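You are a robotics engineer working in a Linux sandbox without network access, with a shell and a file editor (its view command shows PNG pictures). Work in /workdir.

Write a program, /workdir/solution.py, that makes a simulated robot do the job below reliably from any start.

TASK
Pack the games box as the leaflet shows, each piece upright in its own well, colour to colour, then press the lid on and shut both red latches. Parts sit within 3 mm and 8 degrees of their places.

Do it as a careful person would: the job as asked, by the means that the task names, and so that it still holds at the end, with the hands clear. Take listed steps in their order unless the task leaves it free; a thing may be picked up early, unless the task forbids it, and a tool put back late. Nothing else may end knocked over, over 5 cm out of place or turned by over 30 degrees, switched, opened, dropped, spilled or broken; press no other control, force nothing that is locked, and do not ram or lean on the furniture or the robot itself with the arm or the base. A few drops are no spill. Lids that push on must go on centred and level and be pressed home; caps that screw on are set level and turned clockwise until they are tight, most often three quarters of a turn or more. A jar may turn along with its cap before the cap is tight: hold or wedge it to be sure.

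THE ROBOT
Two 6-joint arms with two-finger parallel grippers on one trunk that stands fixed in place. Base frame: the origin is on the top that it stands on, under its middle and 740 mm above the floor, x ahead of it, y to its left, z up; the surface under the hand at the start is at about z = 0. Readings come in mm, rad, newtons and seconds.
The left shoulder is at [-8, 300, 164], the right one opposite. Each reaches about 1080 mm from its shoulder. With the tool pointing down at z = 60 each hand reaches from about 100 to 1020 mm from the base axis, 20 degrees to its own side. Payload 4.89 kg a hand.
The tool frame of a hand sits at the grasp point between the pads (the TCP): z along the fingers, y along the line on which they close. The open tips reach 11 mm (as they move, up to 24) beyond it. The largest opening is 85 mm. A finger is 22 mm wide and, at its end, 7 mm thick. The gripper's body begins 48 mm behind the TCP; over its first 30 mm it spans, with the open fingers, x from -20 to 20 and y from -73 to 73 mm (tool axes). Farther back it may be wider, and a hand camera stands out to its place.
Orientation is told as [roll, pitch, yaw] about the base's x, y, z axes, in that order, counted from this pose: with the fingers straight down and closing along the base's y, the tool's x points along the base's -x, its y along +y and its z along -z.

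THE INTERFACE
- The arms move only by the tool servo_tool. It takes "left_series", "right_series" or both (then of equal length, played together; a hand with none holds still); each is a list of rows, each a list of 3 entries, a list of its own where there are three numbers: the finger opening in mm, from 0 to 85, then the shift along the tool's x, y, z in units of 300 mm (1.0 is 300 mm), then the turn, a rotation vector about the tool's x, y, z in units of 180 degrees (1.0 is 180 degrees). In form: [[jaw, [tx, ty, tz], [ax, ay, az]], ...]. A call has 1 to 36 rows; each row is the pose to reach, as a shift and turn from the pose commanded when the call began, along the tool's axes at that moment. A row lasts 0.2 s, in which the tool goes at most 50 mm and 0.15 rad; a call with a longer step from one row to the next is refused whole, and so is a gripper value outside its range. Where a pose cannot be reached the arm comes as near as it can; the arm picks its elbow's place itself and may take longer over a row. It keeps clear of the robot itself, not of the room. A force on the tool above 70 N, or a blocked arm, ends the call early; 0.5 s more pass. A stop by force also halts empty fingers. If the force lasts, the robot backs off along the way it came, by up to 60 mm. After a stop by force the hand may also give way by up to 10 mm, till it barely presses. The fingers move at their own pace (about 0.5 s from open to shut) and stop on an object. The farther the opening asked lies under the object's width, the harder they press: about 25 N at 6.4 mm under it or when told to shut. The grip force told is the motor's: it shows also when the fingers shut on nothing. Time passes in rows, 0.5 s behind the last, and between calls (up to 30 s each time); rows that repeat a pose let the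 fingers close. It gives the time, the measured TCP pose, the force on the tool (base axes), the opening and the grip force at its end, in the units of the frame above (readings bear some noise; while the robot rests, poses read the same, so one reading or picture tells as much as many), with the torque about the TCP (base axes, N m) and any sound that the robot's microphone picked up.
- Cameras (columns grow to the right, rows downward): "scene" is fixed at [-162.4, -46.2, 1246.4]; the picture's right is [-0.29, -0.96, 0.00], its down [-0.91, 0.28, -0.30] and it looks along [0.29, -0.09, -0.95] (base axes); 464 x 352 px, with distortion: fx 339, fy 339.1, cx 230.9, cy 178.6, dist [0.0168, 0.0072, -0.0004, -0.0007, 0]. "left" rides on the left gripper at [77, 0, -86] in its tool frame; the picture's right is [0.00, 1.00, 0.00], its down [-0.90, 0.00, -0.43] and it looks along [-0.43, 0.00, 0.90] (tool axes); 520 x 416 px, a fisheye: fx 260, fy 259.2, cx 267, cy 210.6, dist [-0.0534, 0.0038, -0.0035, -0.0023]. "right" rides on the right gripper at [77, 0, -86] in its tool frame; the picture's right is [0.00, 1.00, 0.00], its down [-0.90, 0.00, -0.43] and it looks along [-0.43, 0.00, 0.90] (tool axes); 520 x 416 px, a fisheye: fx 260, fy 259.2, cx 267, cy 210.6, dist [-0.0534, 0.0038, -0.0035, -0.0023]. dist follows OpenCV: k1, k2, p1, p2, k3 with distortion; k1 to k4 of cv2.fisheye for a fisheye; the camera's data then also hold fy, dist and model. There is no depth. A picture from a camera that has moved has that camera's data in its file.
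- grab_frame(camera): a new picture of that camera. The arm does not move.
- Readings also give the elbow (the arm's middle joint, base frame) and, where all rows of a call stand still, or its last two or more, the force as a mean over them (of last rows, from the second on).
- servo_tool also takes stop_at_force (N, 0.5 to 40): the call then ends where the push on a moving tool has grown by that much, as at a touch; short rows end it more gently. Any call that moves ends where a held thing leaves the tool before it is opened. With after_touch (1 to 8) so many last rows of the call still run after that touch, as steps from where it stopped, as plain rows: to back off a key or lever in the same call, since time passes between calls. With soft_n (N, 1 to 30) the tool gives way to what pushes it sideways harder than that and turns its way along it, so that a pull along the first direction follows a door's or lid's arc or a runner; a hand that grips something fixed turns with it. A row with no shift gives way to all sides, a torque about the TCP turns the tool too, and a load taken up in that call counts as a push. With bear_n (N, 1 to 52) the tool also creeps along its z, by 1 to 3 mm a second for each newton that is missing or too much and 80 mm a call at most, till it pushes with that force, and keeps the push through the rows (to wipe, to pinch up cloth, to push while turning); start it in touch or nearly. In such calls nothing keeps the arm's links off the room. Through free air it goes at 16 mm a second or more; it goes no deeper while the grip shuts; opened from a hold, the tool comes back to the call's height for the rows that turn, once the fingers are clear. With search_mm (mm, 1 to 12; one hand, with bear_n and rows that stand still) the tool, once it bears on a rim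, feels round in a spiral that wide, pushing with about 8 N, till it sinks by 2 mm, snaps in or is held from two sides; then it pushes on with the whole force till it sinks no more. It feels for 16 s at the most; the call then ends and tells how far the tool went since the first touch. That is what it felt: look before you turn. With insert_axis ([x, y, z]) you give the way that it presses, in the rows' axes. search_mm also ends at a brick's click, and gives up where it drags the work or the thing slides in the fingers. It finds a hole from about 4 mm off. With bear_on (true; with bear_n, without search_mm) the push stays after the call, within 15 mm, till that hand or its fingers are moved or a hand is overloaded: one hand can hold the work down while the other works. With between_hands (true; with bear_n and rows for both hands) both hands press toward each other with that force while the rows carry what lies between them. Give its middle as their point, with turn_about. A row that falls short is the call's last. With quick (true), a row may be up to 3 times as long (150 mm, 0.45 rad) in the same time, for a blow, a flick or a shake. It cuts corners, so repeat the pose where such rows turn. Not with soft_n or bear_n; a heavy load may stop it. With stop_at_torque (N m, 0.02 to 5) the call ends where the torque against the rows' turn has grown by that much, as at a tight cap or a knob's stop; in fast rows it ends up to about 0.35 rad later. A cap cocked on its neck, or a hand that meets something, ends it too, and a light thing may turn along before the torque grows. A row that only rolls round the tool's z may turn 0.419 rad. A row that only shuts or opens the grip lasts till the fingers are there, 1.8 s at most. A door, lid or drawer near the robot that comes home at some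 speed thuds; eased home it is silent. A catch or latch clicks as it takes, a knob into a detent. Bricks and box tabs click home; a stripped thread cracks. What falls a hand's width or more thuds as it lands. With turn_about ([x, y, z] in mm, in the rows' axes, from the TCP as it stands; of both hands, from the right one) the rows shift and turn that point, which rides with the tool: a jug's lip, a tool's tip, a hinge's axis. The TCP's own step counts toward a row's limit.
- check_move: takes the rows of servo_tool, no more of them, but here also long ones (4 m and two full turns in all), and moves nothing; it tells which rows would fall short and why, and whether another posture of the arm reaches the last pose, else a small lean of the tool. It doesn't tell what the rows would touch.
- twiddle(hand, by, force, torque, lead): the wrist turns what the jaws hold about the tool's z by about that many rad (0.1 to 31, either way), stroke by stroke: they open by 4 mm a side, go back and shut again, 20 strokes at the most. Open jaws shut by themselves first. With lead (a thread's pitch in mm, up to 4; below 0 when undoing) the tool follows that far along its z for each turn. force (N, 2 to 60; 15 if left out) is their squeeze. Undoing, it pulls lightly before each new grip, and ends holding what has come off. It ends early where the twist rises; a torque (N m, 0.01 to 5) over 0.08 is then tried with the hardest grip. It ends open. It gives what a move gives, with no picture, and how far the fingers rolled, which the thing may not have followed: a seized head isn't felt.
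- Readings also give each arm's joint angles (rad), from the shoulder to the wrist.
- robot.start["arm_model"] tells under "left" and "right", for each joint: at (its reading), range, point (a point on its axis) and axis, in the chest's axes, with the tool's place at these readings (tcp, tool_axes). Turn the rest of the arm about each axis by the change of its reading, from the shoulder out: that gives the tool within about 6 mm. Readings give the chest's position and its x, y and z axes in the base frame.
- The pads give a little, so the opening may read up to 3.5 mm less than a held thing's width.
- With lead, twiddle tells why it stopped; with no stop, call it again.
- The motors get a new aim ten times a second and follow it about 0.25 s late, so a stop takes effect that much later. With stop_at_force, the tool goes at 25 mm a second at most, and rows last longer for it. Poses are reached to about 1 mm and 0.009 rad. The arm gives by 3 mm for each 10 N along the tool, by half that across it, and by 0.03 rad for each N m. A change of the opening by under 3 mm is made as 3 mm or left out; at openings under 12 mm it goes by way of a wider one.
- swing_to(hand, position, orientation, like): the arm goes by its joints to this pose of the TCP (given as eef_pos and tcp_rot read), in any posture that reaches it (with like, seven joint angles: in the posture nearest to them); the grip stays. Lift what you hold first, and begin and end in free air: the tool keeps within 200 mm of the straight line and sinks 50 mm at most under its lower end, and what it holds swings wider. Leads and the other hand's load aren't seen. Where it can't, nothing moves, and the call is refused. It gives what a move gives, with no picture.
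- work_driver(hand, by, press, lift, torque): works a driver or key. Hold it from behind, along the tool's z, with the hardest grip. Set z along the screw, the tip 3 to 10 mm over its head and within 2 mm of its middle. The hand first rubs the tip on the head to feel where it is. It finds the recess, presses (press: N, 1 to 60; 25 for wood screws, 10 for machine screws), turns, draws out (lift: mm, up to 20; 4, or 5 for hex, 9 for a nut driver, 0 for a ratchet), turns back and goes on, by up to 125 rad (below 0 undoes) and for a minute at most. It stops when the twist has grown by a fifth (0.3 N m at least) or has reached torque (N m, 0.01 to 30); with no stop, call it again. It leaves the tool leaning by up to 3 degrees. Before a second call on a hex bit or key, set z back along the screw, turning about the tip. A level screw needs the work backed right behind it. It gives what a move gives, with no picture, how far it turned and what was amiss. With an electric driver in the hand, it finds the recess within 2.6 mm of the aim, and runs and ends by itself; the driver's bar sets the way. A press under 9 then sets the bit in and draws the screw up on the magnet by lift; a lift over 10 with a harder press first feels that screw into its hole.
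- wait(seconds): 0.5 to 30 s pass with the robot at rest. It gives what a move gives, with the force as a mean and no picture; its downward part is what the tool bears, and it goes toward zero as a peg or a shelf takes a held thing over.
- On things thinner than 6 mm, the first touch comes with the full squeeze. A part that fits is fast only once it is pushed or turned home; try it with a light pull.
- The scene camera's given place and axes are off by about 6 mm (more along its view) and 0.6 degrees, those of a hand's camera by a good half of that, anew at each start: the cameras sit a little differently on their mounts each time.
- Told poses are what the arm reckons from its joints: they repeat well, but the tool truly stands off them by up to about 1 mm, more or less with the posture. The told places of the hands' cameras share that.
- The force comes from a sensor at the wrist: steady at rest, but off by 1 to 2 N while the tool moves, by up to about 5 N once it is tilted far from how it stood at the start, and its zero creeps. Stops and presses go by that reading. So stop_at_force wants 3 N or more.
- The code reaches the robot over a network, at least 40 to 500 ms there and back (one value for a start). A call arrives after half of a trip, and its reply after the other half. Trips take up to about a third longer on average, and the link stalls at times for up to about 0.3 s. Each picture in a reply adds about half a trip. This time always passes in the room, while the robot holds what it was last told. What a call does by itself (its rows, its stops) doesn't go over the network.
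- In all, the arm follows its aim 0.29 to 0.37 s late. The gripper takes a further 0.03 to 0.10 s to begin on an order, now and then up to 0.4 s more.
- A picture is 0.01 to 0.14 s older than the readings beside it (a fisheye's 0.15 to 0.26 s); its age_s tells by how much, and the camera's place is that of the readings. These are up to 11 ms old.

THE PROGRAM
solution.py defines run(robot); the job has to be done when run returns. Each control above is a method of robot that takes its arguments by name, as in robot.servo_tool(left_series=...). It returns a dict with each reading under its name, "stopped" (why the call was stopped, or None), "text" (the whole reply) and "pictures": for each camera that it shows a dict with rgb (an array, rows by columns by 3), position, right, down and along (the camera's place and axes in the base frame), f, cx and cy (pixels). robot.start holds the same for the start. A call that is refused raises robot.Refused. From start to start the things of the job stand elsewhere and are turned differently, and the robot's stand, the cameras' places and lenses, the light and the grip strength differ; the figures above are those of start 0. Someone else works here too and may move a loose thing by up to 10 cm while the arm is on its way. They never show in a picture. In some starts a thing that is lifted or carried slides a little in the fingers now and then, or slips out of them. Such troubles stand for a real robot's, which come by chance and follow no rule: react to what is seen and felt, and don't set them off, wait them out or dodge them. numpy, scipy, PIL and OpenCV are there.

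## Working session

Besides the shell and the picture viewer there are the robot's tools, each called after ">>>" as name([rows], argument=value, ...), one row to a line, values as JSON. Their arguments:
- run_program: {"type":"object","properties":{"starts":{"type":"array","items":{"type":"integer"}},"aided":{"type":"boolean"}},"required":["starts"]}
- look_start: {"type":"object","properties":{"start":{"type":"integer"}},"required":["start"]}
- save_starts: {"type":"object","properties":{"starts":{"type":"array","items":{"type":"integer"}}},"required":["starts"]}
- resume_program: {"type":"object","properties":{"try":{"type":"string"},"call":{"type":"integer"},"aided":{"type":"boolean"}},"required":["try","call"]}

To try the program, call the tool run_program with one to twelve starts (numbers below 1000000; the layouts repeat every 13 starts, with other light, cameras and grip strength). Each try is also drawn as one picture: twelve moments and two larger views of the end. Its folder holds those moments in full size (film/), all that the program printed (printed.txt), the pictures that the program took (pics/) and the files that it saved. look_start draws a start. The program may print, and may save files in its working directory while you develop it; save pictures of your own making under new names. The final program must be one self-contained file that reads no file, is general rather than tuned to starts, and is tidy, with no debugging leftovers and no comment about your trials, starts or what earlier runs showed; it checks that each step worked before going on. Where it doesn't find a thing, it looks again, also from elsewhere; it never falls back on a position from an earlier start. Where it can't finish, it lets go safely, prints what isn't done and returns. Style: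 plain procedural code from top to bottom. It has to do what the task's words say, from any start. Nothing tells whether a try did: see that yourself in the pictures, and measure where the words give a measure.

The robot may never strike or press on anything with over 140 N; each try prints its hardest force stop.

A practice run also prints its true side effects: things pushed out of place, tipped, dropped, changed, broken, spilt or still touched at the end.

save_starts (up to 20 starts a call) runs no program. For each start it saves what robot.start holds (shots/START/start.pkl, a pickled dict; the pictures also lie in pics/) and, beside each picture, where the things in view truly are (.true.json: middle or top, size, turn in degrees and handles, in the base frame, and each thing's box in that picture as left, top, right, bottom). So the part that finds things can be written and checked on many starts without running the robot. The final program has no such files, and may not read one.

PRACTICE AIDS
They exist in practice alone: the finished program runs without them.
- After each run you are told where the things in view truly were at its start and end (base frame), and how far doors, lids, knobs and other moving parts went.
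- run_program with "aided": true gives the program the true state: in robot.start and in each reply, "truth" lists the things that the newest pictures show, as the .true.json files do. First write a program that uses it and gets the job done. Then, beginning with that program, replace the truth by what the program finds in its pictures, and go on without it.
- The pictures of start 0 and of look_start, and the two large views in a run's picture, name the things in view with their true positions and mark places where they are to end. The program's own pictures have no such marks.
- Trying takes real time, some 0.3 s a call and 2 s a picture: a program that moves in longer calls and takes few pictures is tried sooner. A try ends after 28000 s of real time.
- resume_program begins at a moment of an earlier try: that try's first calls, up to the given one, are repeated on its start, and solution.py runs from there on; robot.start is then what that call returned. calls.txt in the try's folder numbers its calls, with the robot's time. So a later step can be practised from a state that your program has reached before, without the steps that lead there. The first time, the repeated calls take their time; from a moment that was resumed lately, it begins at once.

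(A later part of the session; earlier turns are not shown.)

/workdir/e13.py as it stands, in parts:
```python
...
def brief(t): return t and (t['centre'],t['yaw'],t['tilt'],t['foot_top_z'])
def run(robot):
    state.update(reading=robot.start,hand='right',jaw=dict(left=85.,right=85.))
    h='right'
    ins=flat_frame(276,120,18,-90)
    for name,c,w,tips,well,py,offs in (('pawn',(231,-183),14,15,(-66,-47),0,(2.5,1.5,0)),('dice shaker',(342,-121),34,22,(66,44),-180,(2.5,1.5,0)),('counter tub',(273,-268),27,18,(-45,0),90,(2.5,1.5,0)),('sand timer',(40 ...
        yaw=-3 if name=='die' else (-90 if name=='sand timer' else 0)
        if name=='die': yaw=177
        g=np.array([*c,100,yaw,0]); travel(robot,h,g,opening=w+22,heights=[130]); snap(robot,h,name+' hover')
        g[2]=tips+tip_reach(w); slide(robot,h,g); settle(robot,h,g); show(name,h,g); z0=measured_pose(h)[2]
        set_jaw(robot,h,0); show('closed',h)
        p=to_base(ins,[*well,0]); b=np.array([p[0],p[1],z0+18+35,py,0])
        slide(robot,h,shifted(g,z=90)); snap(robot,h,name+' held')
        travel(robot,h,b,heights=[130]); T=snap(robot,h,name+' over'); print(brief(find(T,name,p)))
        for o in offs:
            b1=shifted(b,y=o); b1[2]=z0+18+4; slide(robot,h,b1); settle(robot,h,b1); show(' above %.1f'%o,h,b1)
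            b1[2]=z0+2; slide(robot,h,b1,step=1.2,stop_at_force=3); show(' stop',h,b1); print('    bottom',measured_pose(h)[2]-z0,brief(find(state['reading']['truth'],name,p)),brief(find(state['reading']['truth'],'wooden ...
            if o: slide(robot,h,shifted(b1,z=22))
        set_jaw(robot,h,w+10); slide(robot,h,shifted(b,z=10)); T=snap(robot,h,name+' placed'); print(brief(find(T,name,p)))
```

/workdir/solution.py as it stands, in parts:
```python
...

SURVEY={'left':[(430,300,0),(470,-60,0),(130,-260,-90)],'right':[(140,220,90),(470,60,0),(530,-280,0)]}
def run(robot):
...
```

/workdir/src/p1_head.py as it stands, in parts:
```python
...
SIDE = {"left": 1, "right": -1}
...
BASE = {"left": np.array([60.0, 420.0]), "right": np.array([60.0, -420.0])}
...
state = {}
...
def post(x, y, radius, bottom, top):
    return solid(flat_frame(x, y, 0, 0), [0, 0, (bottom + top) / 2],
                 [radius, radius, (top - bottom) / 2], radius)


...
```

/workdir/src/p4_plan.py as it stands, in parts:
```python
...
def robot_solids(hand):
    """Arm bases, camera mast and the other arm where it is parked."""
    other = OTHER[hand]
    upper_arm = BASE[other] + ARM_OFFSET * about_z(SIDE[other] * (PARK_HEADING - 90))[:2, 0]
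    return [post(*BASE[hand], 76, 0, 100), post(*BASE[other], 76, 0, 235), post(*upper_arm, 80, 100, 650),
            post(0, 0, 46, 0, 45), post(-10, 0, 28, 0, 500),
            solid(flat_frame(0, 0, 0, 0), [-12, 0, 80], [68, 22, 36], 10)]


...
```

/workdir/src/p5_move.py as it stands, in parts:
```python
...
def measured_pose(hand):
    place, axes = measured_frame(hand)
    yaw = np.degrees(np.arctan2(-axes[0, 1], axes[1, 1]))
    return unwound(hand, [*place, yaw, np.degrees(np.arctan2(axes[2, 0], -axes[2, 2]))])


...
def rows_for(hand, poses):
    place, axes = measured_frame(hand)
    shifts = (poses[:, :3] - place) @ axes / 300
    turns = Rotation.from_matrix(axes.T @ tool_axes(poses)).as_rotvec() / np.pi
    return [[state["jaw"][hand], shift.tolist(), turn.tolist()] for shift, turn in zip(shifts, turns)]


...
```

>>> run_program(starts=[13,14,15,16,18,19,20,21,22,23,24,25], aided=true)

```text
start 13: the program ran to its end; ended at 18 s after 6 calls; force stops 0; side effects: none; picture: runs/016_start13/film.png
truly, at the start (base frame, mm): games box middle [200.0, 97.0, 29.0], turned 108.0 degrees; wooden insert middle [491.0, -269.0, 19.0], turned -37.0 degrees; pawn middle [209.0, -344.0, 20.0], turned -93.0 degrees; pawn middle [236.0, -115.0, 20.0], turned -90.0 degrees; pawn middle [246.0, -205.0, 20.0], turned 142.0 degrees; pawn middle [411.0, 100.0, 20.0], turned -169.0 degrees; die middle [40.0, -155.0, 11.0], turned 27.0 degrees; counter tub middle [179.0, -178.0, 17.0], turned -19.0 degrees; die middle [225.0, -390.0, 11.0], turned -116.0 degrees; counter tub middle [164.0, -329.0, 17.0], turned -20.0 degrees; sand timer middle [363.0, -37.0, 21.0], turned 81.0 degrees; card pack middle [427.0, -19.0, 21.0], turned 151.0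 degrees; dice shaker middle [225.0, -286.0, 20.0], turned -5.0 degrees; games box lid middle [313.0, 409.0, 10.0], turned -172.0 degrees; cedar block middle [385.0, -770.0, 9.0], turned 98.0 degrees; linen box lid middle [190.0, -712.0, 10.0], turned -180.0 degrees
truly, at the end (base frame, mm): games box middle [200.0, 97.0, 29.0], turned 108.0 degrees; wooden insert middle [491.0, -269.0, 19.0], turned -37.0 degrees; pawn middle [209.0, -344.0, 20.0], turned -93.0 degrees; pawn middle [236.0, -115.0, 20.0], turned -90.0 degrees; pawn middle [246.0, -205.0, 20.0], turned 142.0 degrees; pawn middle [411.0, 100.0, 20.0], turned -169.0 degrees; die middle [40.0, -155.0, 11.0], turned 27.0 degrees; counter tub middle [179.0, -178.0, 17.0], turned -19.0 degrees; die middle [225.0, -390.0, 11.0], turned -116.0 degrees; counter tub middle [164.0, -329.0, 17.0], turned -20.0 degrees; sand timer middle [363.0, -37.0, 21.0], turned 81.0 degrees; card pack middle [427.0, -19.0, 21.0], turned 151.0 degrees; dice shaker middle [225.0, -286.0, 20.0], turned -5.0 degrees; games box lid middle [313.0, 409.0, 10.0], turned -172.0 degrees; games box left latch middle [248.0, -48.0, 32.0], turned to 118.1 degrees (shut 0.0, open 120.0); tennis ball middle [313.0, -466.0, 38.0], turned 77.0 degrees
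truly, parts that move: games box left latch turns from 0 (shut) to 120 (open) degrees: 118.1 at the start, 118.1 to 118.1 on the way, 118.1 at the end; games box right latch turns from 0 (shut) to 120 (open) degrees: 118.1 at the start, 118.1 to 118.1 on the way, 118.1 at the end
EXC Setback('the left hand did not arrive: None')

start 14: the program ran to its end; ended at 17 s after 6 calls; force stops 0; side effects: none; picture: runs/016_start14/film.png
truly, at the start (base frame, mm): games box middle [225.0, 89.0, 29.0], turned 9.0 degrees; wooden insert middle [533.0, -212.0, 19.0], turned -177.0 degrees; pawn middle [140.0, -202.0, 20.0], turned -179.0 degrees; pawn middle [451.0, -35.0, 20.0], turned 92.0 degrees; pawn middle [72.0, -239.0, 20.0], turned -100.0 degrees; pawn middle [339.0, -105.0, 20.0], turned 18.0 degrees; die middle [89.0, -295.0, 11.0], turned -67.0 degrees; counter tub middle [429.0, 24.0, 17.0], turned -95.0 degrees; die middle [234.0, -136.0, 11.0], turned -82.0 degrees; counter tub middle [159.0, -134.0, 17.0], turned 87.0 degrees; sand timer middle [389.0, 279.0, 21.0], turned -170.0 degrees; card pack middle [157.0, -259.0, 21.0], turned -57.0 degrees; dice shaker middle [295.0, -203.0, 20.0], turned 99.0 degrees; games box lid middle [312.0, 436.0, 10.0], turned -177.0 degrees; games box leaflet middle [586.0, 175.0, 133.0], turned -90.0 degrees; games box right latch middle [375.0, 113.0, 32.0], turned to 118.1 degrees (shut 0.0, open 120.0)
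truly, at the end (base frame, mm): games box middle [225.0, 89.0, 29.0], turned 9.0 degrees; wooden insert middle [533.0, -212.0, 19.0], turned -177.0 degrees; pawn middle [140.0, -202.0, 20.0], turned -179.0 degrees; pawn middle [451.0, -35.0, 20.0], turned 92.0 degrees; pawn middle [72.0, -239.0, 20.0], turned -100.0 degrees; pawn middle [339.0, -105.0, 20.0], turned 18.0 degrees; die middle [89.0, -295.0, 11.0], turned -67.0 degrees; counter tub middle [429.0, 24.0, 17.0], turned -95.0 degrees; die middle [234.0, -136.0, 11.0], turned -82.0 degrees; counter tub middle [159.0, -134.0, 17.0], turned 87.0 degrees; sand timer middle [389.0, 279.0, 21.0], turned -170.0 degrees; card pack middle [157.0, -259.0, 21.0], turned -57.0 degrees; dice shaker middle [295.0, -203.0, 20.0], turned 99.0 degrees; games box lid middle [312.0, 436.0, 10.0], turned -177.0 degrees; tennis ball middle [284.0, -339.0, 38.0], turned 124.0 degrees; ball dish middle [284.0, -339.0, 15.0], turned -56.0 degrees
truly, parts that move: games box right latch turns from 0 (shut) to 120 (open) degrees: 118.1 at the start, 118.1 to 118.1 on the way, 118.1 at the end
EXC Setback('the left hand did not arrive: None')

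start 15: the program ran to its end; ended at 24 s after 7 calls; force stops 0; side effects: none; picture: runs/016_start15/film.png
truly, at the start (base frame, mm): games box middle [255.0, 159.0, 29.0], turned -90.0 degrees; wooden insert middle [559.0, -199.0, 19.0], turned -20.0 degrees; pawn middle [242.0, -110.0, 20.0], turned 28.0 degrees; pawn middle [235.0, -184.0, 20.0], turned -176.0 degrees; pawn middle [53.0, 63.0, 20.0], turned -41.0 degrees; die middle [392.0, 204.0, 11.0], turned -165.0 degrees; counter tub middle [188.0, -71.0, 17.0], turned 175.0 degrees; counter tub middle [389.0, -19.0, 17.0], turned 164.0 degrees; sand timer middle [176.0, -10.0, 21.0], turned 120.0 degrees; card pack middle [407.0, 96.0, 21.0], turned 16.0 degrees; games box lid middle [292.0, 464.0, 10.0], turned -178.0 degrees; games box leaflet middle [580.0, 139.0, 133.0], turned -88.0 degrees; games box left latch middle [256.0, 312.0, 32.0], turned to 118.0 degrees (shut 0.0, open 120.0); games box right latch middle [255.0, 7.0, 32.0], turned to 118.0 degrees (shut 0.0, open 120.0)
truly, at the end (base frame, mm): games box middle [255.0, 159.0, 29.0], turned -90.0 degrees; wooden insert middle [559.0, -199.0, 19.0], turned -20.0 degrees; pawn middle [242.0, -110.0, 20.0], turned 28.0 degrees; pawn middle [76.0, -187.0, 20.0], turned 72.0 degrees; pawn middle [235.0, -184.0, 20.0], turned -176.0 degrees; pawn middle [53.0, 63.0, 20.0], turned -41.0 degrees; die middle [392.0, 204.0, 11.0], turned -165.0 degrees; counter tub middle [188.0, -71.0, 17.0], turned 175.0 degrees; die middle [6.0, -243.0, 11.0], turned -161.0 degrees; counter tub middle [389.0, -19.0, 17.0], turned 164.0 degrees; sand timer middle [176.0, -10.0, 21.0], turned 120.0 degrees; card pack middle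 [407.0, 96.0, 21.0], turned 16.0 degrees; dice shaker middle [36.0, -81.0, 20.0], turned 31.0 degrees; games box lid middle [292.0, 464.0, 10.0], turned -178.0 degrees; tennis ball middle [361.0, -414.0, 38.0], turned 82.0 degrees; games box right latch middle [255.0, 7.0, 32.0], turned to 118.0 degrees (shut 0.0, open 120.0)
truly, parts that move: games box left latch turns from 0 (shut) to 120 (open) degrees: 118 at the start, 118 to 118 on the way, 118 at the end; games box right latch turns from 0 (shut) to 120 (open) degrees: 118 at the start, 118 to 118 on the way, 118 at the end
EXC Setback('the left hand did not arrive: None')

start 16: the program ran to its end; ended at 19 s after 6 calls; force stops 0; side effects: none; picture: runs/016_start16/film.png
truly, at the start (base frame, mm): games box middle [251.0, 45.0, 29.0], turned -92.0 degrees; wooden insert middle [517.0, -343.0, 19.0], turned -164.0 degrees; pawn middle [141.0, -142.0, 20.0], turned 140.0 degrees; pawn middle [202.0, -305.0, 20.0], turned 121.0 degrees; pawn middle [397.0, -71.0, 20.0], turned 19.0 degrees; pawn middle [-11.0, -267.0, 20.0], turned -51.0 degrees; die middle [365.0, -145.0, 11.0], turned -154.0 degrees; counter tub middle [28.0, -109.0, 17.0], turned 3.0 degrees; die middle [264.0, -389.0, 11.0], turned 4.0 degrees; counter tub middle [33.0, -182.0, 17.0], turned -155.0 degrees; sand timer middle [242.0, -195.0, 21.0], turned -179.0 degrees; card pack middle [204.0, -400.0, 21.0], turned -84.0 degrees; dice shaker middle [292.0, -209.0, 20.0], turned 100.0 degrees; games box lid middle [298.0, 349.0, 10.0], turned 180.0 degrees; games box leaflet middle [571.0, 98.0, 133.0], turned -90.0 degrees; tennis ball middle [304.0, -488.0, 38.0], turned 62.0 degrees
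truly, at the end (base frame, mm): games box middle [251.0, 45.0, 29.0], turned -92.0 degrees; wooden insert middle [517.0, -343.0, 19.0], turned -164.0 degrees; pawn middle [141.0, -142.0, 20.0], turned 140.0 degrees; pawn middle [202.0, -305.0, 20.0], turned 121.0 degrees; pawn middle [397.0, -71.0, 20.0], turned 19.0 degrees; pawn middle [-11.0, -267.0, 20.0], turned -51.0 degrees; die middle [365.0, -145.0, 11.0], turned -154.0 degrees; counter tub middle [28.0, -109.0, 17.0], turned 3.0 degrees; die middle [264.0, -389.0, 11.0], turned 4.0 degrees; counter tub middle [33.0, -182.0, 17.0], turned -155.0 degrees; sand timer middle [242.0, -195.0, 21.0], turned -179.0 degrees; card pack middle [204.0, -400.0, 21.0], turned -84.0 degrees; dice shaker middle [292.0, -209.0, 20.0], turned 100.0 degrees; games box lid middle [298.0, 349.0, 10.0], turned 180.0 degrees; games box right latch middle [245.0, -107.0, 32.0], turned to 118.0 degrees (shut 0.0, open 120.0); tennis ball middle [304.0, -488.0, 38.0], turned 62.0 degrees
truly, parts that move: games box right latch turns from 0 (shut) to 120 (open) degrees: 118 at the start, 118 to 118 on the way, 118 at the end; games box left latch turns from 0 (shut) to 120 (open) degrees: 118 at the start, 118 to 118 on the way, 118 at the end
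EXC Setback('the left hand did not arrive: None')

start 18: the program ran to its end; ended at 23 s after 7 calls; force stops 0; side effects: none; picture: runs/016_start18/film.png
truly, at the start (base frame, mm): games box middle [263.0, 161.0, 29.0], turned -91.0 degrees; wooden insert middle [542.0, -217.0, 19.0], turned -99.0 degrees; pawn middle [445.0, 114.0, 20.0], turned 15.0 degrees; die middle [363.0, -180.0, 11.0], turned 128.0 degrees; counter tub middle [393.0, 145.0, 17.0], turned 40.0 degrees; die middle [142.0, -37.0, 11.0], turned -133.0 degrees; counter tub middle [257.0, -183.0, 17.0], turned 174.0 degrees; sand timer middle [-31.0, -221.0, 21.0], turned -63.0 degrees; card pack middle [287.0, -23.0, 21.0], turned 9.0 degrees; dice shaker middle [369.0, -83.0, 20.0], turned -144.0 degrees; games box lid middle [306.0, 465.0, 10.0], turned -179.0 degrees; games box leaflet middle [581.0, 150.0, 133.0], turned -89.0 degrees; tennis ball middle [343.0, -380.0, 38.0], turned 57.0 degrees; ball dish middle [343.0, -380.0, 15.0], turned -123.0 degrees; games box right latch middle [259.0, 8.0, 32.0], turned to 118.0 degrees (shut 0.0, open 120.0); games box left latch middle [267.0, 313.0, 32.0], turned to 118.0 degrees (shut 0.0, open 120.0)
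truly, at the end (base frame, mm): games box middle [263.0, 161.0, 29.0], turned -91.0 degrees; wooden insert middle [542.0, -217.0, 19.0], turned -99.0 degrees; pawn middle [445.0, 114.0, 20.0], turned 15.0 degrees; pawn middle [35.0, -99.0, 20.0], turned -64.0 degrees; pawn middle [143.0, -209.0, 20.0], turned -87.0 degrees; pawn middle [107.0, 92.0, 20.0], turned -59.0 degrees; die middle [363.0, -180.0, 11.0], turned 128.0 degrees; counter tub middle [393.0, 145.0, 17.0], turned 40.0 degrees; die middle [142.0, -37.0, 11.0], turned -133.0 degrees; counter tub middle [257.0, -183.0, 17.0], turned 174.0 degrees; sand timer middle [-31.0, -221.0, 21.0], turned -63.0 degrees; card pack middle [287.0, -23.0, 21.0], turned 9.0 degrees; dice shaker middle [369.0, -83.0, 20.0], turned -144.0 degrees; games box lid middle [306.0, 465.0, 10.0], turned -179.0 degrees; tennis ball middle [343.0, -380.0, 38.0], turned 57.0 degrees; ball dish middle [343.0, -380.0, 15.0], turned -123.0 degrees
truly, parts that move: games box right latch turns from 0 (shut) to 120 (open) degrees: 118 at the start, 118 to 118 on the way, 118 at the end; games box left latch turns from 0 (shut) to 120 (open) degrees: 118 at the start, 118 to 118 on the way, 118 at the end
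EXC Setback('the left hand did not arrive: None')

start 19: the program ran to its end; ended at 22 s after 7 calls; force stops 0; side effects: none; picture: runs/016_start19/film.png
truly, at the start (base frame, mm): games box middle [303.0, 182.0, 29.0], turned -180.0 degrees; wooden insert middle [535.0, -228.0, 19.0], turned 143.0 degrees; pawn middle [284.0, -120.0, 20.0], turned -81.0 degrees; pawn middle [55.0, -105.0, 20.0], turned 114.0 degrees; pawn middle [141.0, -142.0, 20.0], turned 30.0 degrees; pawn middle [207.0, 3.0, 20.0], turned -179.0 degrees; die middle [365.0, -219.0, 11.0], turned -48.0 degrees; die middle [180.0, -253.0, 11.0], turned 141.0 degrees; counter tub middle [66.0, -197.0, 17.0], turned -39.0 degrees; sand timer middle [382.0, 5.0, 21.0], turned 35.0 degrees; card pack middle [208.0, -115.0, 21.0], turned 108.0 degrees; dice shaker middle [292.0, -14.0, 20.0], turned -59.0 degrees; games box lid middle [281.0, 408.0, 10.0], turned -179.0 degrees; games box leaflet middle [549.0, 158.0, 133.0], turned -91.0 degrees; games box left latch middle [456.0, 182.0, 33.0], turned to 117.8 degrees (shut 0.0, open 120.0); tennis ball middle [299.0, -393.0, 38.0], turned 78.0 degrees
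truly, at the end (base frame, mm): games box middle [303.0, 182.0, 29.0], turned -180.0 degrees; wooden insert middle [535.0, -228.0, 19.0], turned 143.0 degrees; pawn middle [284.0, -120.0, 20.0], turned -81.0 degrees; pawn middle [55.0, -105.0, 20.0], turned 114.0 degrees; pawn middle [141.0, -142.0, 20.0], turned 30.0 degrees; pawn middle [207.0, 3.0, 20.0], turned -179.0 degrees; die middle [365.0, -219.0, 11.0], turned -48.0 degrees; counter tub middle [86.0, 21.0, 17.0], turned 97.0 degrees; die middle [180.0, -253.0, 11.0], turned 141.0 degrees; counter tub middle [66.0, -197.0, 17.0], turned -39.0 degrees; sand timer middle [382.0, 5.0, 21.0], turned 35.0 degrees; card pack middle [208.0, -115.0, 21.0], turned 108.0 degrees; dice shaker middle [292.0, -14.0, 20.0], turned -59.0 degrees; games box lid middle [281.0, 408.0, 10.0], turned -179.0 degrees; tennis ball middle [299.0, -393.0, 38.0], turned 78.0 degrees; ball dish middle [299.0, -393.0, 15.0], turned -102.0 degrees
truly, parts that move: games box left latch turns from 0 (shut) to 120 (open) degrees: 117.8 at the start, 117.8 to 117.8 on the way, 117.8 at the end; games box right latch turns from 0 (shut) to 120 (open) degrees: 118.1 at the start, 118.1 to 118.1 on the way, 118.1 at the end
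EXC Setback('the left hand did not arrive: None')

start 20: the program ran to its end; ended at 21 s after 7 calls; force stops 0; side effects: none; picture: runs/016_start20/film.png
truly, at the start (base frame, mm): games box middle [304.0, 222.0, 29.0], turned 170.0 degrees; wooden insert middle [485.0, -189.0, 19.0], turned -165.0 degrees; pawn middle [232.0, 81.0, 20.0], turned 66.0 degrees; pawn middle [334.0, -40.0, 20.0], turned -95.0 degrees; pawn middle [236.0, -250.0, 20.0], turned -57.0 degrees; pawn middle [231.0, -201.0, 20.0], turned -97.0 degrees; die middle [211.0, -103.0, 11.0], turned -19.0 degrees; counter tub middle [272.0, -32.0, 17.0], turned 86.0 degrees; die middle [297.0, -213.0, 11.0], turned 96.0 degrees; counter tub middle [379.0, -15.0, 17.0], turned -129.0 degrees; sand timer middle [195.0, 7.0, 21.0], turned 71.0 degrees; card pack middle [332.0, -128.0, 21.0], turned -81.0 degrees; dice shaker middle [162.0, -235.0, 20.0], turned 94.0 degrees; games box lid middle [317.0, 462.0, 10.0], turned 176.0 degrees; games box leaflet middle [578.0, 172.0, 133.0], turned -90.0 degrees; games box left latch middle [454.0, 196.0, 32.0], turned to 118.1 degrees (shut 0.0, open 120.0)
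truly, at the end (base frame, mm): games box middle [304.0, 222.0, 29.0], turned 170.0 degrees; wooden insert middle [485.0, -189.0, 19.0], turned -165.0 degrees; pawn middle [232.0, 81.0, 20.0], turned 66.0 degrees; pawn middle [334.0, -40.0, 20.0], turned -95.0 degrees; pawn middle [236.0, -250.0, 20.0], turned -57.0 degrees; pawn middle [231.0, -201.0, 20.0], turned -97.0 degrees; die middle [211.0, -103.0, 11.0], turned -19.0 degrees; counter tub middle [272.0, -32.0, 17.0], turned 86.0 degrees; die middle [297.0, -213.0, 11.0], turned 96.0 degrees; counter tub middle [379.0, -15.0, 17.0], turned -129.0 degrees; sand timer middle [195.0, 7.0, 21.0], turned 71.0 degrees; card pack middle [332.0, -128.0, 21.0], turned -81.0 degrees; dice shaker middle [162.0, -235.0, 20.0], turned 94.0 degrees; games box lid middle [317.0, 462.0, 10.0], turned 176.0 degrees; tennis ball middle [286.0, -397.0, 38.0], turned 77.0 degrees; ball dish middle [286.0, -397.0, 15.0], turned -103.0 degrees
truly, parts that move: games box left latch turns from 0 (shut) to 120 (open) degrees: 118.1 at the start, 118.1 to 118.1 on the way, 118.1 at the end
EXC Setback('the left hand did not arrive: None')

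start 21: the program ran to its end; ended at 18 s after 6 calls; force stops 0; side effects: none; picture: runs/016_start21/film.png
truly, at the start (base frame, mm): games box middle [318.0, -19.0, 29.0], turned 0.0 degrees; wooden insert middle [493.0, -254.0, 19.0], turned 80.0 degrees; pawn middle [197.0, -323.0, 20.0], turned 89.0 degrees; pawn middle [49.0, -235.0, 20.0], turned 158.0 degrees; pawn middle [198.0, -395.0, 20.0], turned -41.0 degrees; pawn middle [94.0, -107.0, 20.0], turned -116.0 degrees; die middle [145.0, -28.0, 11.0], turned 93.0 degrees; counter tub middle [262.0, -248.0, 17.0], turned 163.0 degrees; die middle [198.0, -149.0, 11.0], turned -68.0 degrees; counter tub middle [304.0, -329.0, 17.0], turned -53.0 degrees; sand timer middle [213.0, 109.0, 21.0], turned -3.0 degrees; card pack middle [188.0, -198.0, 21.0], turned -10.0 degrees; dice shaker middle [31.0, -90.0, 20.0], turned 129.0 degrees; games box lid middle [299.0, 368.0, 10.0], turned -174.0 degrees; games box right latch middle [470.0, -19.0, 32.0], turned to 118.1 degrees (shut 0.0, open 120.0); games box leaflet middle [569.0, 100.0, 133.0], turned -90.0 degrees
truly, at the end (base frame, mm): games box middle [318.0, -19.0, 29.0], turned 0.0 degrees; wooden insert middle [493.0, -254.0, 19.0], turned 80.0 degrees; pawn middle [197.0, -323.0, 20.0], turned 89.0 degrees; pawn middle [49.0, -235.0, 20.0], turned 158.0 degrees; pawn middle [198.0, -395.0, 20.0], turned -41.0 degrees; pawn middle [94.0, -107.0, 20.0], turned -116.0 degrees; die middle [145.0, -28.0, 11.0], turned 93.0 degrees; counter tub middle [262.0, -248.0, 17.0], turned 163.0 degrees; die middle [198.0, -149.0, 11.0], turned -68.0 degrees; counter tub middle [304.0, -329.0, 17.0], turned -53.0 degrees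; sand timer middle [213.0, 109.0, 21.0], turned -3.0 degrees; card pack middle [188.0, -198.0, 21.0], turned -10.0 degrees; dice shaker middle [31.0, -90.0, 20.0], turned 129.0 degrees; games box lid middle [299.0, 368.0, 10.0], turned -174.0 degrees; games box left latch middle [165.0, -19.0, 32.0], turned to 118.1 degrees (shut 0.0, open 120.0); tennis ball middle [307.0, -458.0, 38.0], turned 102.0 degrees
truly, parts that move: games box right latch turns from 0 (shut) to 120 (open) degrees: 118.1 at the start, 118.1 to 118.1 on the way, 118.1 at the end; games box left latch turns from 0 (shut) to 120 (open) degrees: 118.1 at the start, 118.1 to 118.1 on the way, 118.1 at the end
EXC Setback('the left hand did not arrive: None')

start 22: the program ran to its end; ended at 21 s after 7 calls; force stops 0; side effects: none; picture: runs/016_start22/film.png
truly, at the start (base frame, mm): games box middle [275.0, 146.0, 29.0], turned -90.0 degrees; wooden insert middle [505.0, -211.0, 19.0], turned -150.0 degrees; pawn middle [208.0, -212.0, 20.0], turned 16.0 degrees; pawn middle [173.0, -158.0, 20.0], turned 99.0 degrees; pawn middle [230.0, -299.0, 20.0], turned 124.0 degrees; pawn middle [365.0, -29.0, 20.0], turned -119.0 degrees; die middle [422.0, -16.0, 11.0], turned 65.0 degrees; counter tub middle [142.0, -243.0, 17.0], turned -121.0 degrees; die middle [190.0, -342.0, 11.0], turned 98.0 degrees; counter tub middle [263.0, -129.0, 17.0], turned -154.0 degrees; sand timer middle [422.0, 118.0, 21.0], turned 140.0 degrees; card pack middle [182.0, -97.0, 21.0], turned -139.0 degrees; dice shaker middle [138.0, -9.0, 20.0], turned 167.0 degrees; games box lid middle [309.0, 451.0, 10.0], turned -178.0 degrees; games box leaflet middle [584.0, 170.0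, 133.0], turned -90.0 degrees; tennis ball middle [278.0, -425.0, 38.0], turned 86.0 degrees
truly, at the end (base frame, mm): games box middle [275.0, 146.0, 29.0], turned -90.0 degrees; wooden insert middle [505.0, -211.0, 19.0], turned -150.0 degrees; pawn middle [208.0, -212.0, 20.0], turned 16.0 degrees; pawn middle [173.0, -158.0, 20.0], turned 99.0 degrees; pawn middle [230.0, -299.0, 20.0], turned 124.0 degrees; pawn middle [365.0, -29.0, 20.0], turned -119.0 degrees; die middle [422.0, -16.0, 11.0], turned 65.0 degrees; counter tub middle [142.0, -243.0, 17.0], turned -121.0 degrees; die middle [190.0, -342.0, 11.0], turned 98.0 degrees; counter tub middle [263.0, -129.0, 17.0], turned -154.0 degrees; sand timer middle [422.0, 118.0, 21.0], turned 140.0 degrees; card pack middle [182.0, -97.0, 21.0], turned -139.0 degrees; dice shaker middle [138.0, -9.0, 20.0], turned 167.0 degrees; games box lid middle [309.0, 451.0, 10.0], turned -178.0 degrees; tennis ball middle [278.0, -425.0, 38.0], turned 86.0 degrees; ball dish middle [278.0, -425.0, 15.0], turned -94.0 degrees
truly, parts that move: games box left latch turns from 0 (shut) to 120 (open) degrees: 118 at the start, 118 to 118 on the way, 118 at the end; games box right latch turns from 0 (shut) to 120 (open) degrees: 118 at the start, 118 to 118 on the way, 118 at the end
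EXC Setback('the left hand did not arrive: None')

start 23: the program ran to its end; ended at 20 s after 7 calls; force stops 0; side effects: none; picture: runs/016_start23/film.png
truly, at the start (base frame, mm): games box middle [286.0, 15.0, 29.0], turned -88.0 degrees; wooden insert middle [461.0, -321.0, 19.0], turned -81.0 degrees; pawn middle [58.0, -69.0, 20.0], turned -123.0 degrees; pawn middle [100.0, -163.0, 20.0], turned -161.0 degrees; pawn middle [263.0, -245.0, 20.0], turned 28.0 degrees; pawn middle [203.0, -373.0, 20.0], turned -153.0 degrees; die middle [155.0, -16.0, 11.0], turned -73.0 degrees; counter tub middle [283.0, -334.0, 17.0], turned 100.0 degrees; die middle [432.0, -90.0, 11.0], turned -160.0 degrees; counter tub middle [426.0, -22.0, 17.0], turned -64.0 degrees; sand timer middle [13.0, -233.0, 21.0], turned 80.0 degrees; card pack middle [232.0, -176.0, 21.0], turned 84.0 degrees; dice shaker middle [312.0, -207.0, 20.0], turned 79.0 degrees; games box lid middle [311.0, 321.0, 10.0], turned -176.0 degrees; games box leaflet middle [585.0, 89.0, 133.0], turned -90.0 degrees; games box left latch middle [281.0, 168.0, 32.0], turned to 118.0 degrees (shut 0.0, open 120.0)
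truly, at the end (base frame, mm): games box middle [286.0, 15.0, 29.0], turned -88.0 degrees; wooden insert middle [461.0, -321.0, 19.0], turned -81.0 degrees; pawn middle [58.0, -69.0, 20.0], turned -123.0 degrees; pawn middle [100.0, -163.0, 20.0], turned -161.0 degrees; pawn middle [263.0, -245.0, 20.0], turned 28.0 degrees; pawn middle [203.0, -373.0, 20.0], turned -153.0 degrees; die middle [155.0, -16.0, 11.0], turned -73.0 degrees; counter tub middle [283.0, -334.0, 17.0], turned 100.0 degrees; die middle [432.0, -90.0, 11.0], turned -160.0 degrees; counter tub middle [426.0, -22.0, 17.0], turned -64.0 degrees; sand timer middle [13.0, -233.0, 21.0], turned 80.0 degrees; card pack middle [232.0, -176.0, 21.0], turned 84.0 degrees; dice shaker middle [312.0, -207.0, 20.0], turned 79.0 degrees; games box lid middle [311.0, 321.0, 10.0], turned -176.0 degrees; games box right latch middle [291.0, -137.0, 32.0], turned to 118.0 degrees (shut 0.0, open 120.0); tennis ball middle [324.0, -511.0, 38.0], turned 85.0 degrees
truly, parts that move: games box left latch turns from 0 (shut) to 120 (open) degrees: 118 at the start, 118 to 118 on the way, 118 at the end; games box right latch turns from 0 (shut) to 120 (open) degrees: 118 at the start, 118 to 118 on the way, 118 at the end
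EXC Setback('the left hand did not arrive: None')

start 24: the program ran to its end; ended at 21 s after 7 calls; force stops 0; side effects: none; picture: runs/016_start24/film.png
truly, at the start (base frame, mm): games box middle [293.0, 90.0, 29.0], turned -90.0 degrees; wooden insert middle [435.0, -205.0, 19.0], turned -91.0 degrees; pawn middle [109.0, -147.0, 20.0], turned -2.0 degrees; pawn middle [159.0, -62.0, 20.0], turned -95.0 degrees; pawn middle [224.0, -113.0, 20.0], turned 152.0 degrees; pawn middle [23.0, -176.0, 20.0], turned 105.0 degrees; die middle [282.0, -270.0, 11.0], turned 39.0 degrees; counter tub middle [446.0, -15.0, 17.0], turned 52.0 degrees; die middle [269.0, -133.0, 11.0], turned -79.0 degrees; counter tub middle [172.0, -158.0, 17.0], turned -11.0 degrees; sand timer middle [205.0, -301.0, 21.0], turned 117.0 degrees; card pack middle [135.0, 16.0, 21.0], turned 113.0 degrees; dice shaker middle [303.0, -195.0, 20.0], turned -116.0 degrees; games box lid middle [328.0, 395.0, 10.0], turned -178.0 degrees; games box leaflet middle [580.0, 185.0, 133.0], turned -89.0 degrees; games box right latch middle [294.0, -62.0, 32.0], turned to 118.0 degrees (shut 0.0, open 120.0)
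truly, at the end (base frame, mm): games box middle [293.0, 90.0, 29.0], turned -90.0 degrees; wooden insert middle [435.0, -205.0, 19.0], turned -91.0 degrees; pawn middle [109.0, -147.0, 20.0], turned -2.0 degrees; pawn middle [159.0, -62.0, 20.0], turned -95.0 degrees; pawn middle [224.0, -113.0, 20.0], turned 152.0 degrees; pawn middle [23.0, -176.0, 20.0], turned 105.0 degrees; die middle [282.0, -270.0, 11.0], turned 39.0 degrees; counter tub middle [446.0, -15.0, 17.0], turned 52.0 degrees; die middle [269.0, -133.0, 11.0], turned -79.0 degrees; counter tub middle [172.0, -158.0, 17.0], turned -11.0 degrees; sand timer middle [205.0, -301.0, 21.0], turned 117.0 degrees; card pack middle [135.0, 16.0, 21.0], turned 113.0 degrees; dice shaker middle [303.0, -195.0, 20.0], turned -116.0 degrees; games box lid middle [328.0, 395.0, 10.0], turned -178.0 degrees; tennis ball middle [244.0, -417.0, 38.0], turned 110.0 degrees; ball dish middle [244.0, -417.0, 15.0], turned -70.0 degrees
truly, parts that move: games box right latch turns from 0 (shut) to 120 (open) degrees: 118 at the start, 118 to 118 on the way, 118 at the end; games box left latch turns from 0 (shut) to 120 (open) degrees: 118 at the start, 118 to 118 on the way, 118 at the end
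EXC Setback('the left hand did not arrive: None')

start 25: the program ran to its end; ended at 18 s after 6 calls; force stops 0; side effects: none; picture: runs/016_start25/film.png
truly, at the start (base frame, mm): games box middle [268.0, 121.0, 29.0], turned -89.0 degrees; wooden insert middle [448.0, -201.0, 19.0], turned -89.0 degrees; pawn middle [418.0, 46.0, 20.0], turned 149.0 degrees; pawn middle [114.0, -208.0, 20.0], turned -20.0 degrees; pawn middle [161.0, -368.0, 20.0], turned -101.0 degrees; pawn middle [290.0, -110.0, 20.0], turned 11.0 degrees; die middle [228.0, -264.0, 11.0], turned -1.0 degrees; counter tub middle [341.0, -107.0, 17.0], turned -12.0 degrees; die middle [151.0, -141.0, 11.0], turned -75.0 degrees; counter tub middle [163.0, -193.0, 17.0], turned -8.0 degrees; sand timer middle [88.0, 149.0, 21.0], turned 20.0 degrees; card pack middle [415.0, 117.0, 21.0], turned 168.0 degrees; dice shaker middle [221.0, -92.0, 20.0], turned -48.0 degrees; games box lid middle [298.0, 426.0, 10.0], turned -177.0 degrees; games box leaflet middle [586.0, 223.0, 133.0], turned -90.0 degrees; tennis ball middle [310.0, -350.0, 38.0], turned 87.0 degrees
truly, at the end (base frame, mm): games box middle [268.0, 121.0, 29.0], turned -89.0 degrees; wooden insert middle [448.0, -201.0, 19.0], turned -89.0 degrees; pawn middle [418.0, 46.0, 20.0], turned 149.0 degrees; pawn middle [114.0, -208.0, 20.0], turned -20.0 degrees; pawn middle [161.0, -368.0, 20.0], turned -101.0 degrees; pawn middle [290.0, -110.0, 20.0], turned 11.0 degrees; die middle [228.0, -264.0, 11.0], turned -1.0 degrees; counter tub middle [341.0, -107.0, 17.0], turned -12.0 degrees; die middle [151.0, -141.0, 11.0], turned -75.0 degrees; counter tub middle [163.0, -193.0, 17.0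], turned -8.0 degrees; sand timer middle [88.0, 149.0, 21.0], turned 20.0 degrees; card pack middle [415.0, 117.0, 21.0], turned 168.0 degrees; dice shaker middle [221.0, -92.0, 20.0], turned -48.0 degrees; games box lid middle [298.0, 426.0, 10.0], turned -177.0 degrees; tennis ball middle [310.0, -350.0, 38.0], turned 87.0 degrees; ball dish middle [310.0, -350.0, 15.0], turned -93.0 degrees
truly, parts that move: games box right latch turns from 0 (shut) to 120 (open) degrees: 118 at the start, 118 to 118 on the way, 118 at the end; games box left latch turns from 0 (shut) to 120 (open) degrees: 118 at the start, 118 to 118 on the way, 118 at the end
EXC Setback('the left hand did not arrive: None')
```

```bash
cd /workdir; cat runs/016*/printed.txt
```

```text
EXC Setback('the left hand did not arrive: None')
EXC Setback('the left hand did not arrive: None')
EXC Setback('the left hand did not arrive: None')
EXC Setback('the left hand did not arrive: None')
EXC Setback('the left hand did not arrive: None')
EXC Setback('the left hand did not arrive: None')
EXC Setback('the left hand did not arrive: None')
EXC Setback('the left hand did not arrive: None')
EXC Setback('the left hand did not arrive: None')
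EXC Setback('the left hand did not arrive: None')
EXC Setback('the left hand did not arrive: None')
EXC Setback('the left hand did not arrive: None')
```

```bash
cd /workdir; cat runs/016_start13/calls.txt; python3 - <<'E'
s=open('e13.py').read()
s=s[:s.index('def run(robot)')]
s+='''
def run(robot):
    state.update(reading=robot.start,hand='left',jaw=dict(left=85.,right=85.))
    h='left'; print(measured_pose(h),state['reading']['left_joint angles'],state['reading']['right_joint angles'],state['reading']['right_elbow'],state['reading']['left_elbow'])
    print([l for l in state['reading']['text'].split('\\n') if not l.startswith(('left','right','chest','clock'))])
    for g in ([130,-260,320,-90,15],[130,-260,320,-90,0],[130,-260,200,-90,0],[130,-260,120,-90,0],[200,-260,320,-90,15],[0,-260,120,-90,0],[0,-260,40,-90,0],[-30,-220,40,-90,0],[60,-280,40,90,0],[60,-280,130,90,0],[60,-280,200,90,0]):
        print(g,robot.check_move(left_series=rows_for(h,np.array([[200,-200,250,-90,0],g],float)))['text'][:300])
'''
open('e16.py','w').write(s)
E
cat src/p1_head.py src/p4_plan.py src/p5_move.py e16.py > solution.py
```

```text
1 6.1 s servo_tool
2 10.2 s servo_tool
3 10.3 s grab_frame
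4 14.0 s servo_tool
5 14.1 s grab_frame
6 17.6 s servo_tool
```

>>> resume_program(try="016_start13", call=6, aided=true)

```text
start 13: the program ran to its end; ended at 19 s after 11 calls; force stops 0; side effects: none; picture: runs/017_start13/film.png
truly, at the start (base frame, mm): games box middle [200.0, 97.0, 29.0], turned 108.0 degrees; wooden insert middle [491.0, -269.0, 19.0], turned -37.0 degrees; pawn middle [209.0, -344.0, 20.0], turned -93.0 degrees; pawn middle [236.0, -115.0, 20.0], turned -90.0 degrees; pawn middle [246.0, -205.0, 20.0], turned 142.0 degrees; pawn middle [411.0, 100.0, 20.0], turned -169.0 degrees; die middle [40.0, -155.0, 11.0], turned 27.0 degrees; counter tub middle [179.0, -178.0, 17.0], turned -19.0 degrees; die middle [225.0, -390.0, 11.0], turned -116.0 degrees; counter tub middle [164.0, -329.0, 17.0], turned -20.0 degrees; sand timer middle [363.0, -37.0, 21.0], turned 81.0 degrees; card pack middle [427.0, -19.0, 21.0], turned 151.0 degrees; dice shaker middle [225.0, -286.0, 20.0], turned -5.0 degrees; games box lid middle [313.0, 409.0, 10.0], turned -172.0 degrees; cedar block middle [385.0, -770.0, 9.0], turned 98.0 degrees; linen box lid middle [190.0, -712.0, 10.0], turned -180.0 degrees
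truly, at the end (base frame, mm): games box middle [200.0, 97.0, 29.0], turned 108.0 degrees; wooden insert middle [491.0, -269.0, 19.0], turned -37.0 degrees; pawn middle [209.0, -344.0, 20.0], turned -93.0 degrees; pawn middle [236.0, -115.0, 20.0], turned -90.0 degrees; pawn middle [246.0, -205.0, 20.0], turned 142.0 degrees; pawn middle [411.0, 100.0, 20.0], turned -169.0 degrees; die middle [40.0, -155.0, 11.0], turned 27.0 degrees; counter tub middle [179.0, -178.0, 17.0], turned -19.0 degrees; die middle [225.0, -390.0, 11.0], turned -116.0 degrees; counter tub middle [164.0, -329.0, 17.0], turned -20.0 degrees; sand timer middle [363.0, -37.0, 21.0], turned 81.0 degrees; card pack middle [427.0, -19.0, 21.0], turned 151.0 degrees; dice shaker middle [225.0, -286.0, 20.0], turned -5.0 degrees; games box lid middle [313.0, 409.0, 10.0], turned -172.0 degrees; games box left latch middle [248.0, -48.0, 32.0], turned to 118.1 degrees (shut 0.0, open 120.0); tennis ball middle [313.0, -466.0, 38.0], turned 77.0 degrees
truly, parts that move: games box left latch turns from 0 (shut) to 120 (open) degrees: 118.1 at the start, 118.1 to 118.1 on the way, 118.1 at the end; games box right latch turns from 0 (shut) to 120 (open) degrees: 118.1 at the start, 118.1 to 118.1 on the way, 118.1 at the end
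[ 150.6        -245.4         319.2         -84.71251066   14.83963526] [1.255, 0.592, 0.0, 0.822, 1.161, 1.628, -0.215] [-2.62, -0.099, 0.0, 1.63, 1.532, 1.569, -0.002] [99.9, -405.1, 587.0] [127.2, 191.9, 517.1]
[]
[130, -260, 320, -90, 15] left hand would fall short: row 2 (row 2: the arm would meet the other arm; short by 18.0 mm and 0.035 rad; no clear posture reaches the last pose from here; it does with the tool turned by [-0.192, -0.175, -0.052] rad about the base axes)
[130, -260, 320, -90, 0] every row is in reach
[130, -260, 200, -90, 0] every row is in reach
[130, -260, 120, -90, 0] every row is in reach
[200, -260, 320, -90, 15] every row is in reach
[0, -260, 120, -90, 0] every row is in reach
[0, -260, 40, -90, 0] every row is in reach
[-30, -220, 40, -90, 0] every row is in reach
[60, -280, 40, 90, 0] left hand would fall short: row 2 (row 2: the arm would meet the other arm; short by 51.0 mm and 0.611 rad; no clear posture reaches the last pose from here; it does with the tool turned by [-0.367, -0.367, 0.0] rad about the base axes)
[60, -280, 130, 90, 0] left hand would fall short: row 2 (row 2: the arm would meet the other arm; short by 10.0 mm and 0.157 rad; no clear posture reaches the last pose from here; it does with the tool turned by [-0.192, -0.192, 0.0] rad about the base axes)
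[60, -280, 200, 90, 0] every row is in reach
```

View /workdir/runs/016_start13/film.png

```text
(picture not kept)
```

```bash
cd /workdir; python3 - <<'E'
s=open('src/p4_plan.py').read()
s=s.replace('''post(*upper_arm, 80, 100, 650),
''','''post(*upper_arm, 80, 100, 680),
            post(*(BASE[other] + [40, -15 * SIDE[other]]), 100, 480, 680),
''')
open('src/p4_plan.py','w').write(s)
s=open('e15.py').read()
s=s.replace("(130,-260,-90)","(160,-200,-90)").replace("(140,220,90)","(160,180,90)")
open('e15.py','w').write(s)
s=open('t1.py').read().replace("(130,-260,320,-90)","(160,-200,320,-90)").replace("(140,220,320,90)","(160,180,320,90)")
open('t1.py','w').write(s)
E
cat src/p1_head.py src/p4_plan.py src/p5_move.py e15.py > solution.py; python3 t1.py; rm -rf runs/015_* runs/016_*
```

```text
left (430, 300, 320, 0) 229 [378. 300. 423.] 229 38
left (470, -60, 320, 0) 118 [418. -60. 423.] 118 14
left (160, -200, 320, -90) 2 [ 160. -148.  423.] 2 15
right (160, 180, 320, 90) 21 [160. 128. 423.] 21 67
right (470, 60, 320, 0) 118 [418.  60. 423.] 21 15
right (530, -280, 320, 0) 211 [ 478. -280.  423.] 118 13
0 [161, 126] 1 [254, 167] 2 [220, 229] 3 [160, 164] 4 [192, 226] 5 [188, 215] 6 [230, 226] 7 [227, 229] 8 [45, 177] 9 [233, 229] 10 [221, 185] 11 [253, 135] 12 [32, 216] 
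```

>>> run_program(starts=[13], aided=true)

```text
start 13: the program ran to its end; ended at 24 s after 8 calls; force stops 0; side effects: none; picture: runs/018_start13/film.png
truly, at the start (base frame, mm): games box middle [200.0, 97.0, 29.0], turned 108.0 degrees; wooden insert middle [491.0, -269.0, 19.0], turned -37.0 degrees; pawn middle [209.0, -344.0, 20.0], turned -93.0 degrees; pawn middle [236.0, -115.0, 20.0], turned -90.0 degrees; pawn middle [246.0, -205.0, 20.0], turned 142.0 degrees; pawn middle [411.0, 100.0, 20.0], turned -169.0 degrees; die middle [40.0, -155.0, 11.0], turned 27.0 degrees; counter tub middle [179.0, -178.0, 17.0], turned -19.0 degrees; die middle [225.0, -390.0, 11.0], turned -116.0 degrees; counter tub middle [164.0, -329.0, 17.0], turned -20.0 degrees; sand timer middle [363.0, -37.0, 21.0], turned 81.0 degrees; card pack middle [427.0, -19.0, 21.0], turned 151.0 degrees; dice shaker middle [225.0, -286.0, 20.0], turned -5.0 degrees; games box lid middle [313.0, 409.0, 10.0], turned -172.0 degrees; cedar block middle [385.0, -770.0, 9.0], turned 98.0 degrees; linen box lid middle [190.0, -712.0, 10.0], turned -180.0 degrees
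truly, at the end (base frame, mm): games box middle [200.0, 97.0, 29.0], turned 108.0 degrees; wooden insert middle [491.0, -269.0, 19.0], turned -37.0 degrees; pawn middle [209.0, -344.0, 20.0], turned -93.0 degrees; pawn middle [236.0, -115.0, 20.0], turned -90.0 degrees; pawn middle [246.0, -205.0, 20.0], turned 142.0 degrees; pawn middle [411.0, 100.0, 20.0], turned -169.0 degrees; die middle [40.0, -155.0, 11.0], turned 27.0 degrees; counter tub middle [179.0, -178.0, 17.0], turned -19.0 degrees; die middle [225.0, -390.0, 11.0], turned -116.0 degrees; counter tub middle [164.0, -329.0, 17.0], turned -20.0 degrees; sand timer middle [363.0, -37.0, 21.0], turned 81.0 degrees; card pack middle [427.0, -19.0, 21.0], turned 151.0 degrees; dice shaker middle [225.0, -286.0, 20.0], turned -5.0 degrees; games box lid middle [313.0, 409.0, 10.0], turned -172.0 degrees; games box leaflet middle [582.0, 119.0, 133.0], turned -90.0 degrees
truly, parts that move: games box left latch turns from 0 (shut) to 120 (open) degrees: 118.1 at the start, 118.1 to 118.1 on the way, 118.1 at the end; games box right latch turns from 0 (shut) to 120 (open) degrees: 118.1 at the start, 118.1 to 118.1 on the way, 118.1 at the end
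EXC Setback('the left hand did not arrive: stopped in row 24 (left hand): the arm was blocked; the commanded pose is now the measured one')
```

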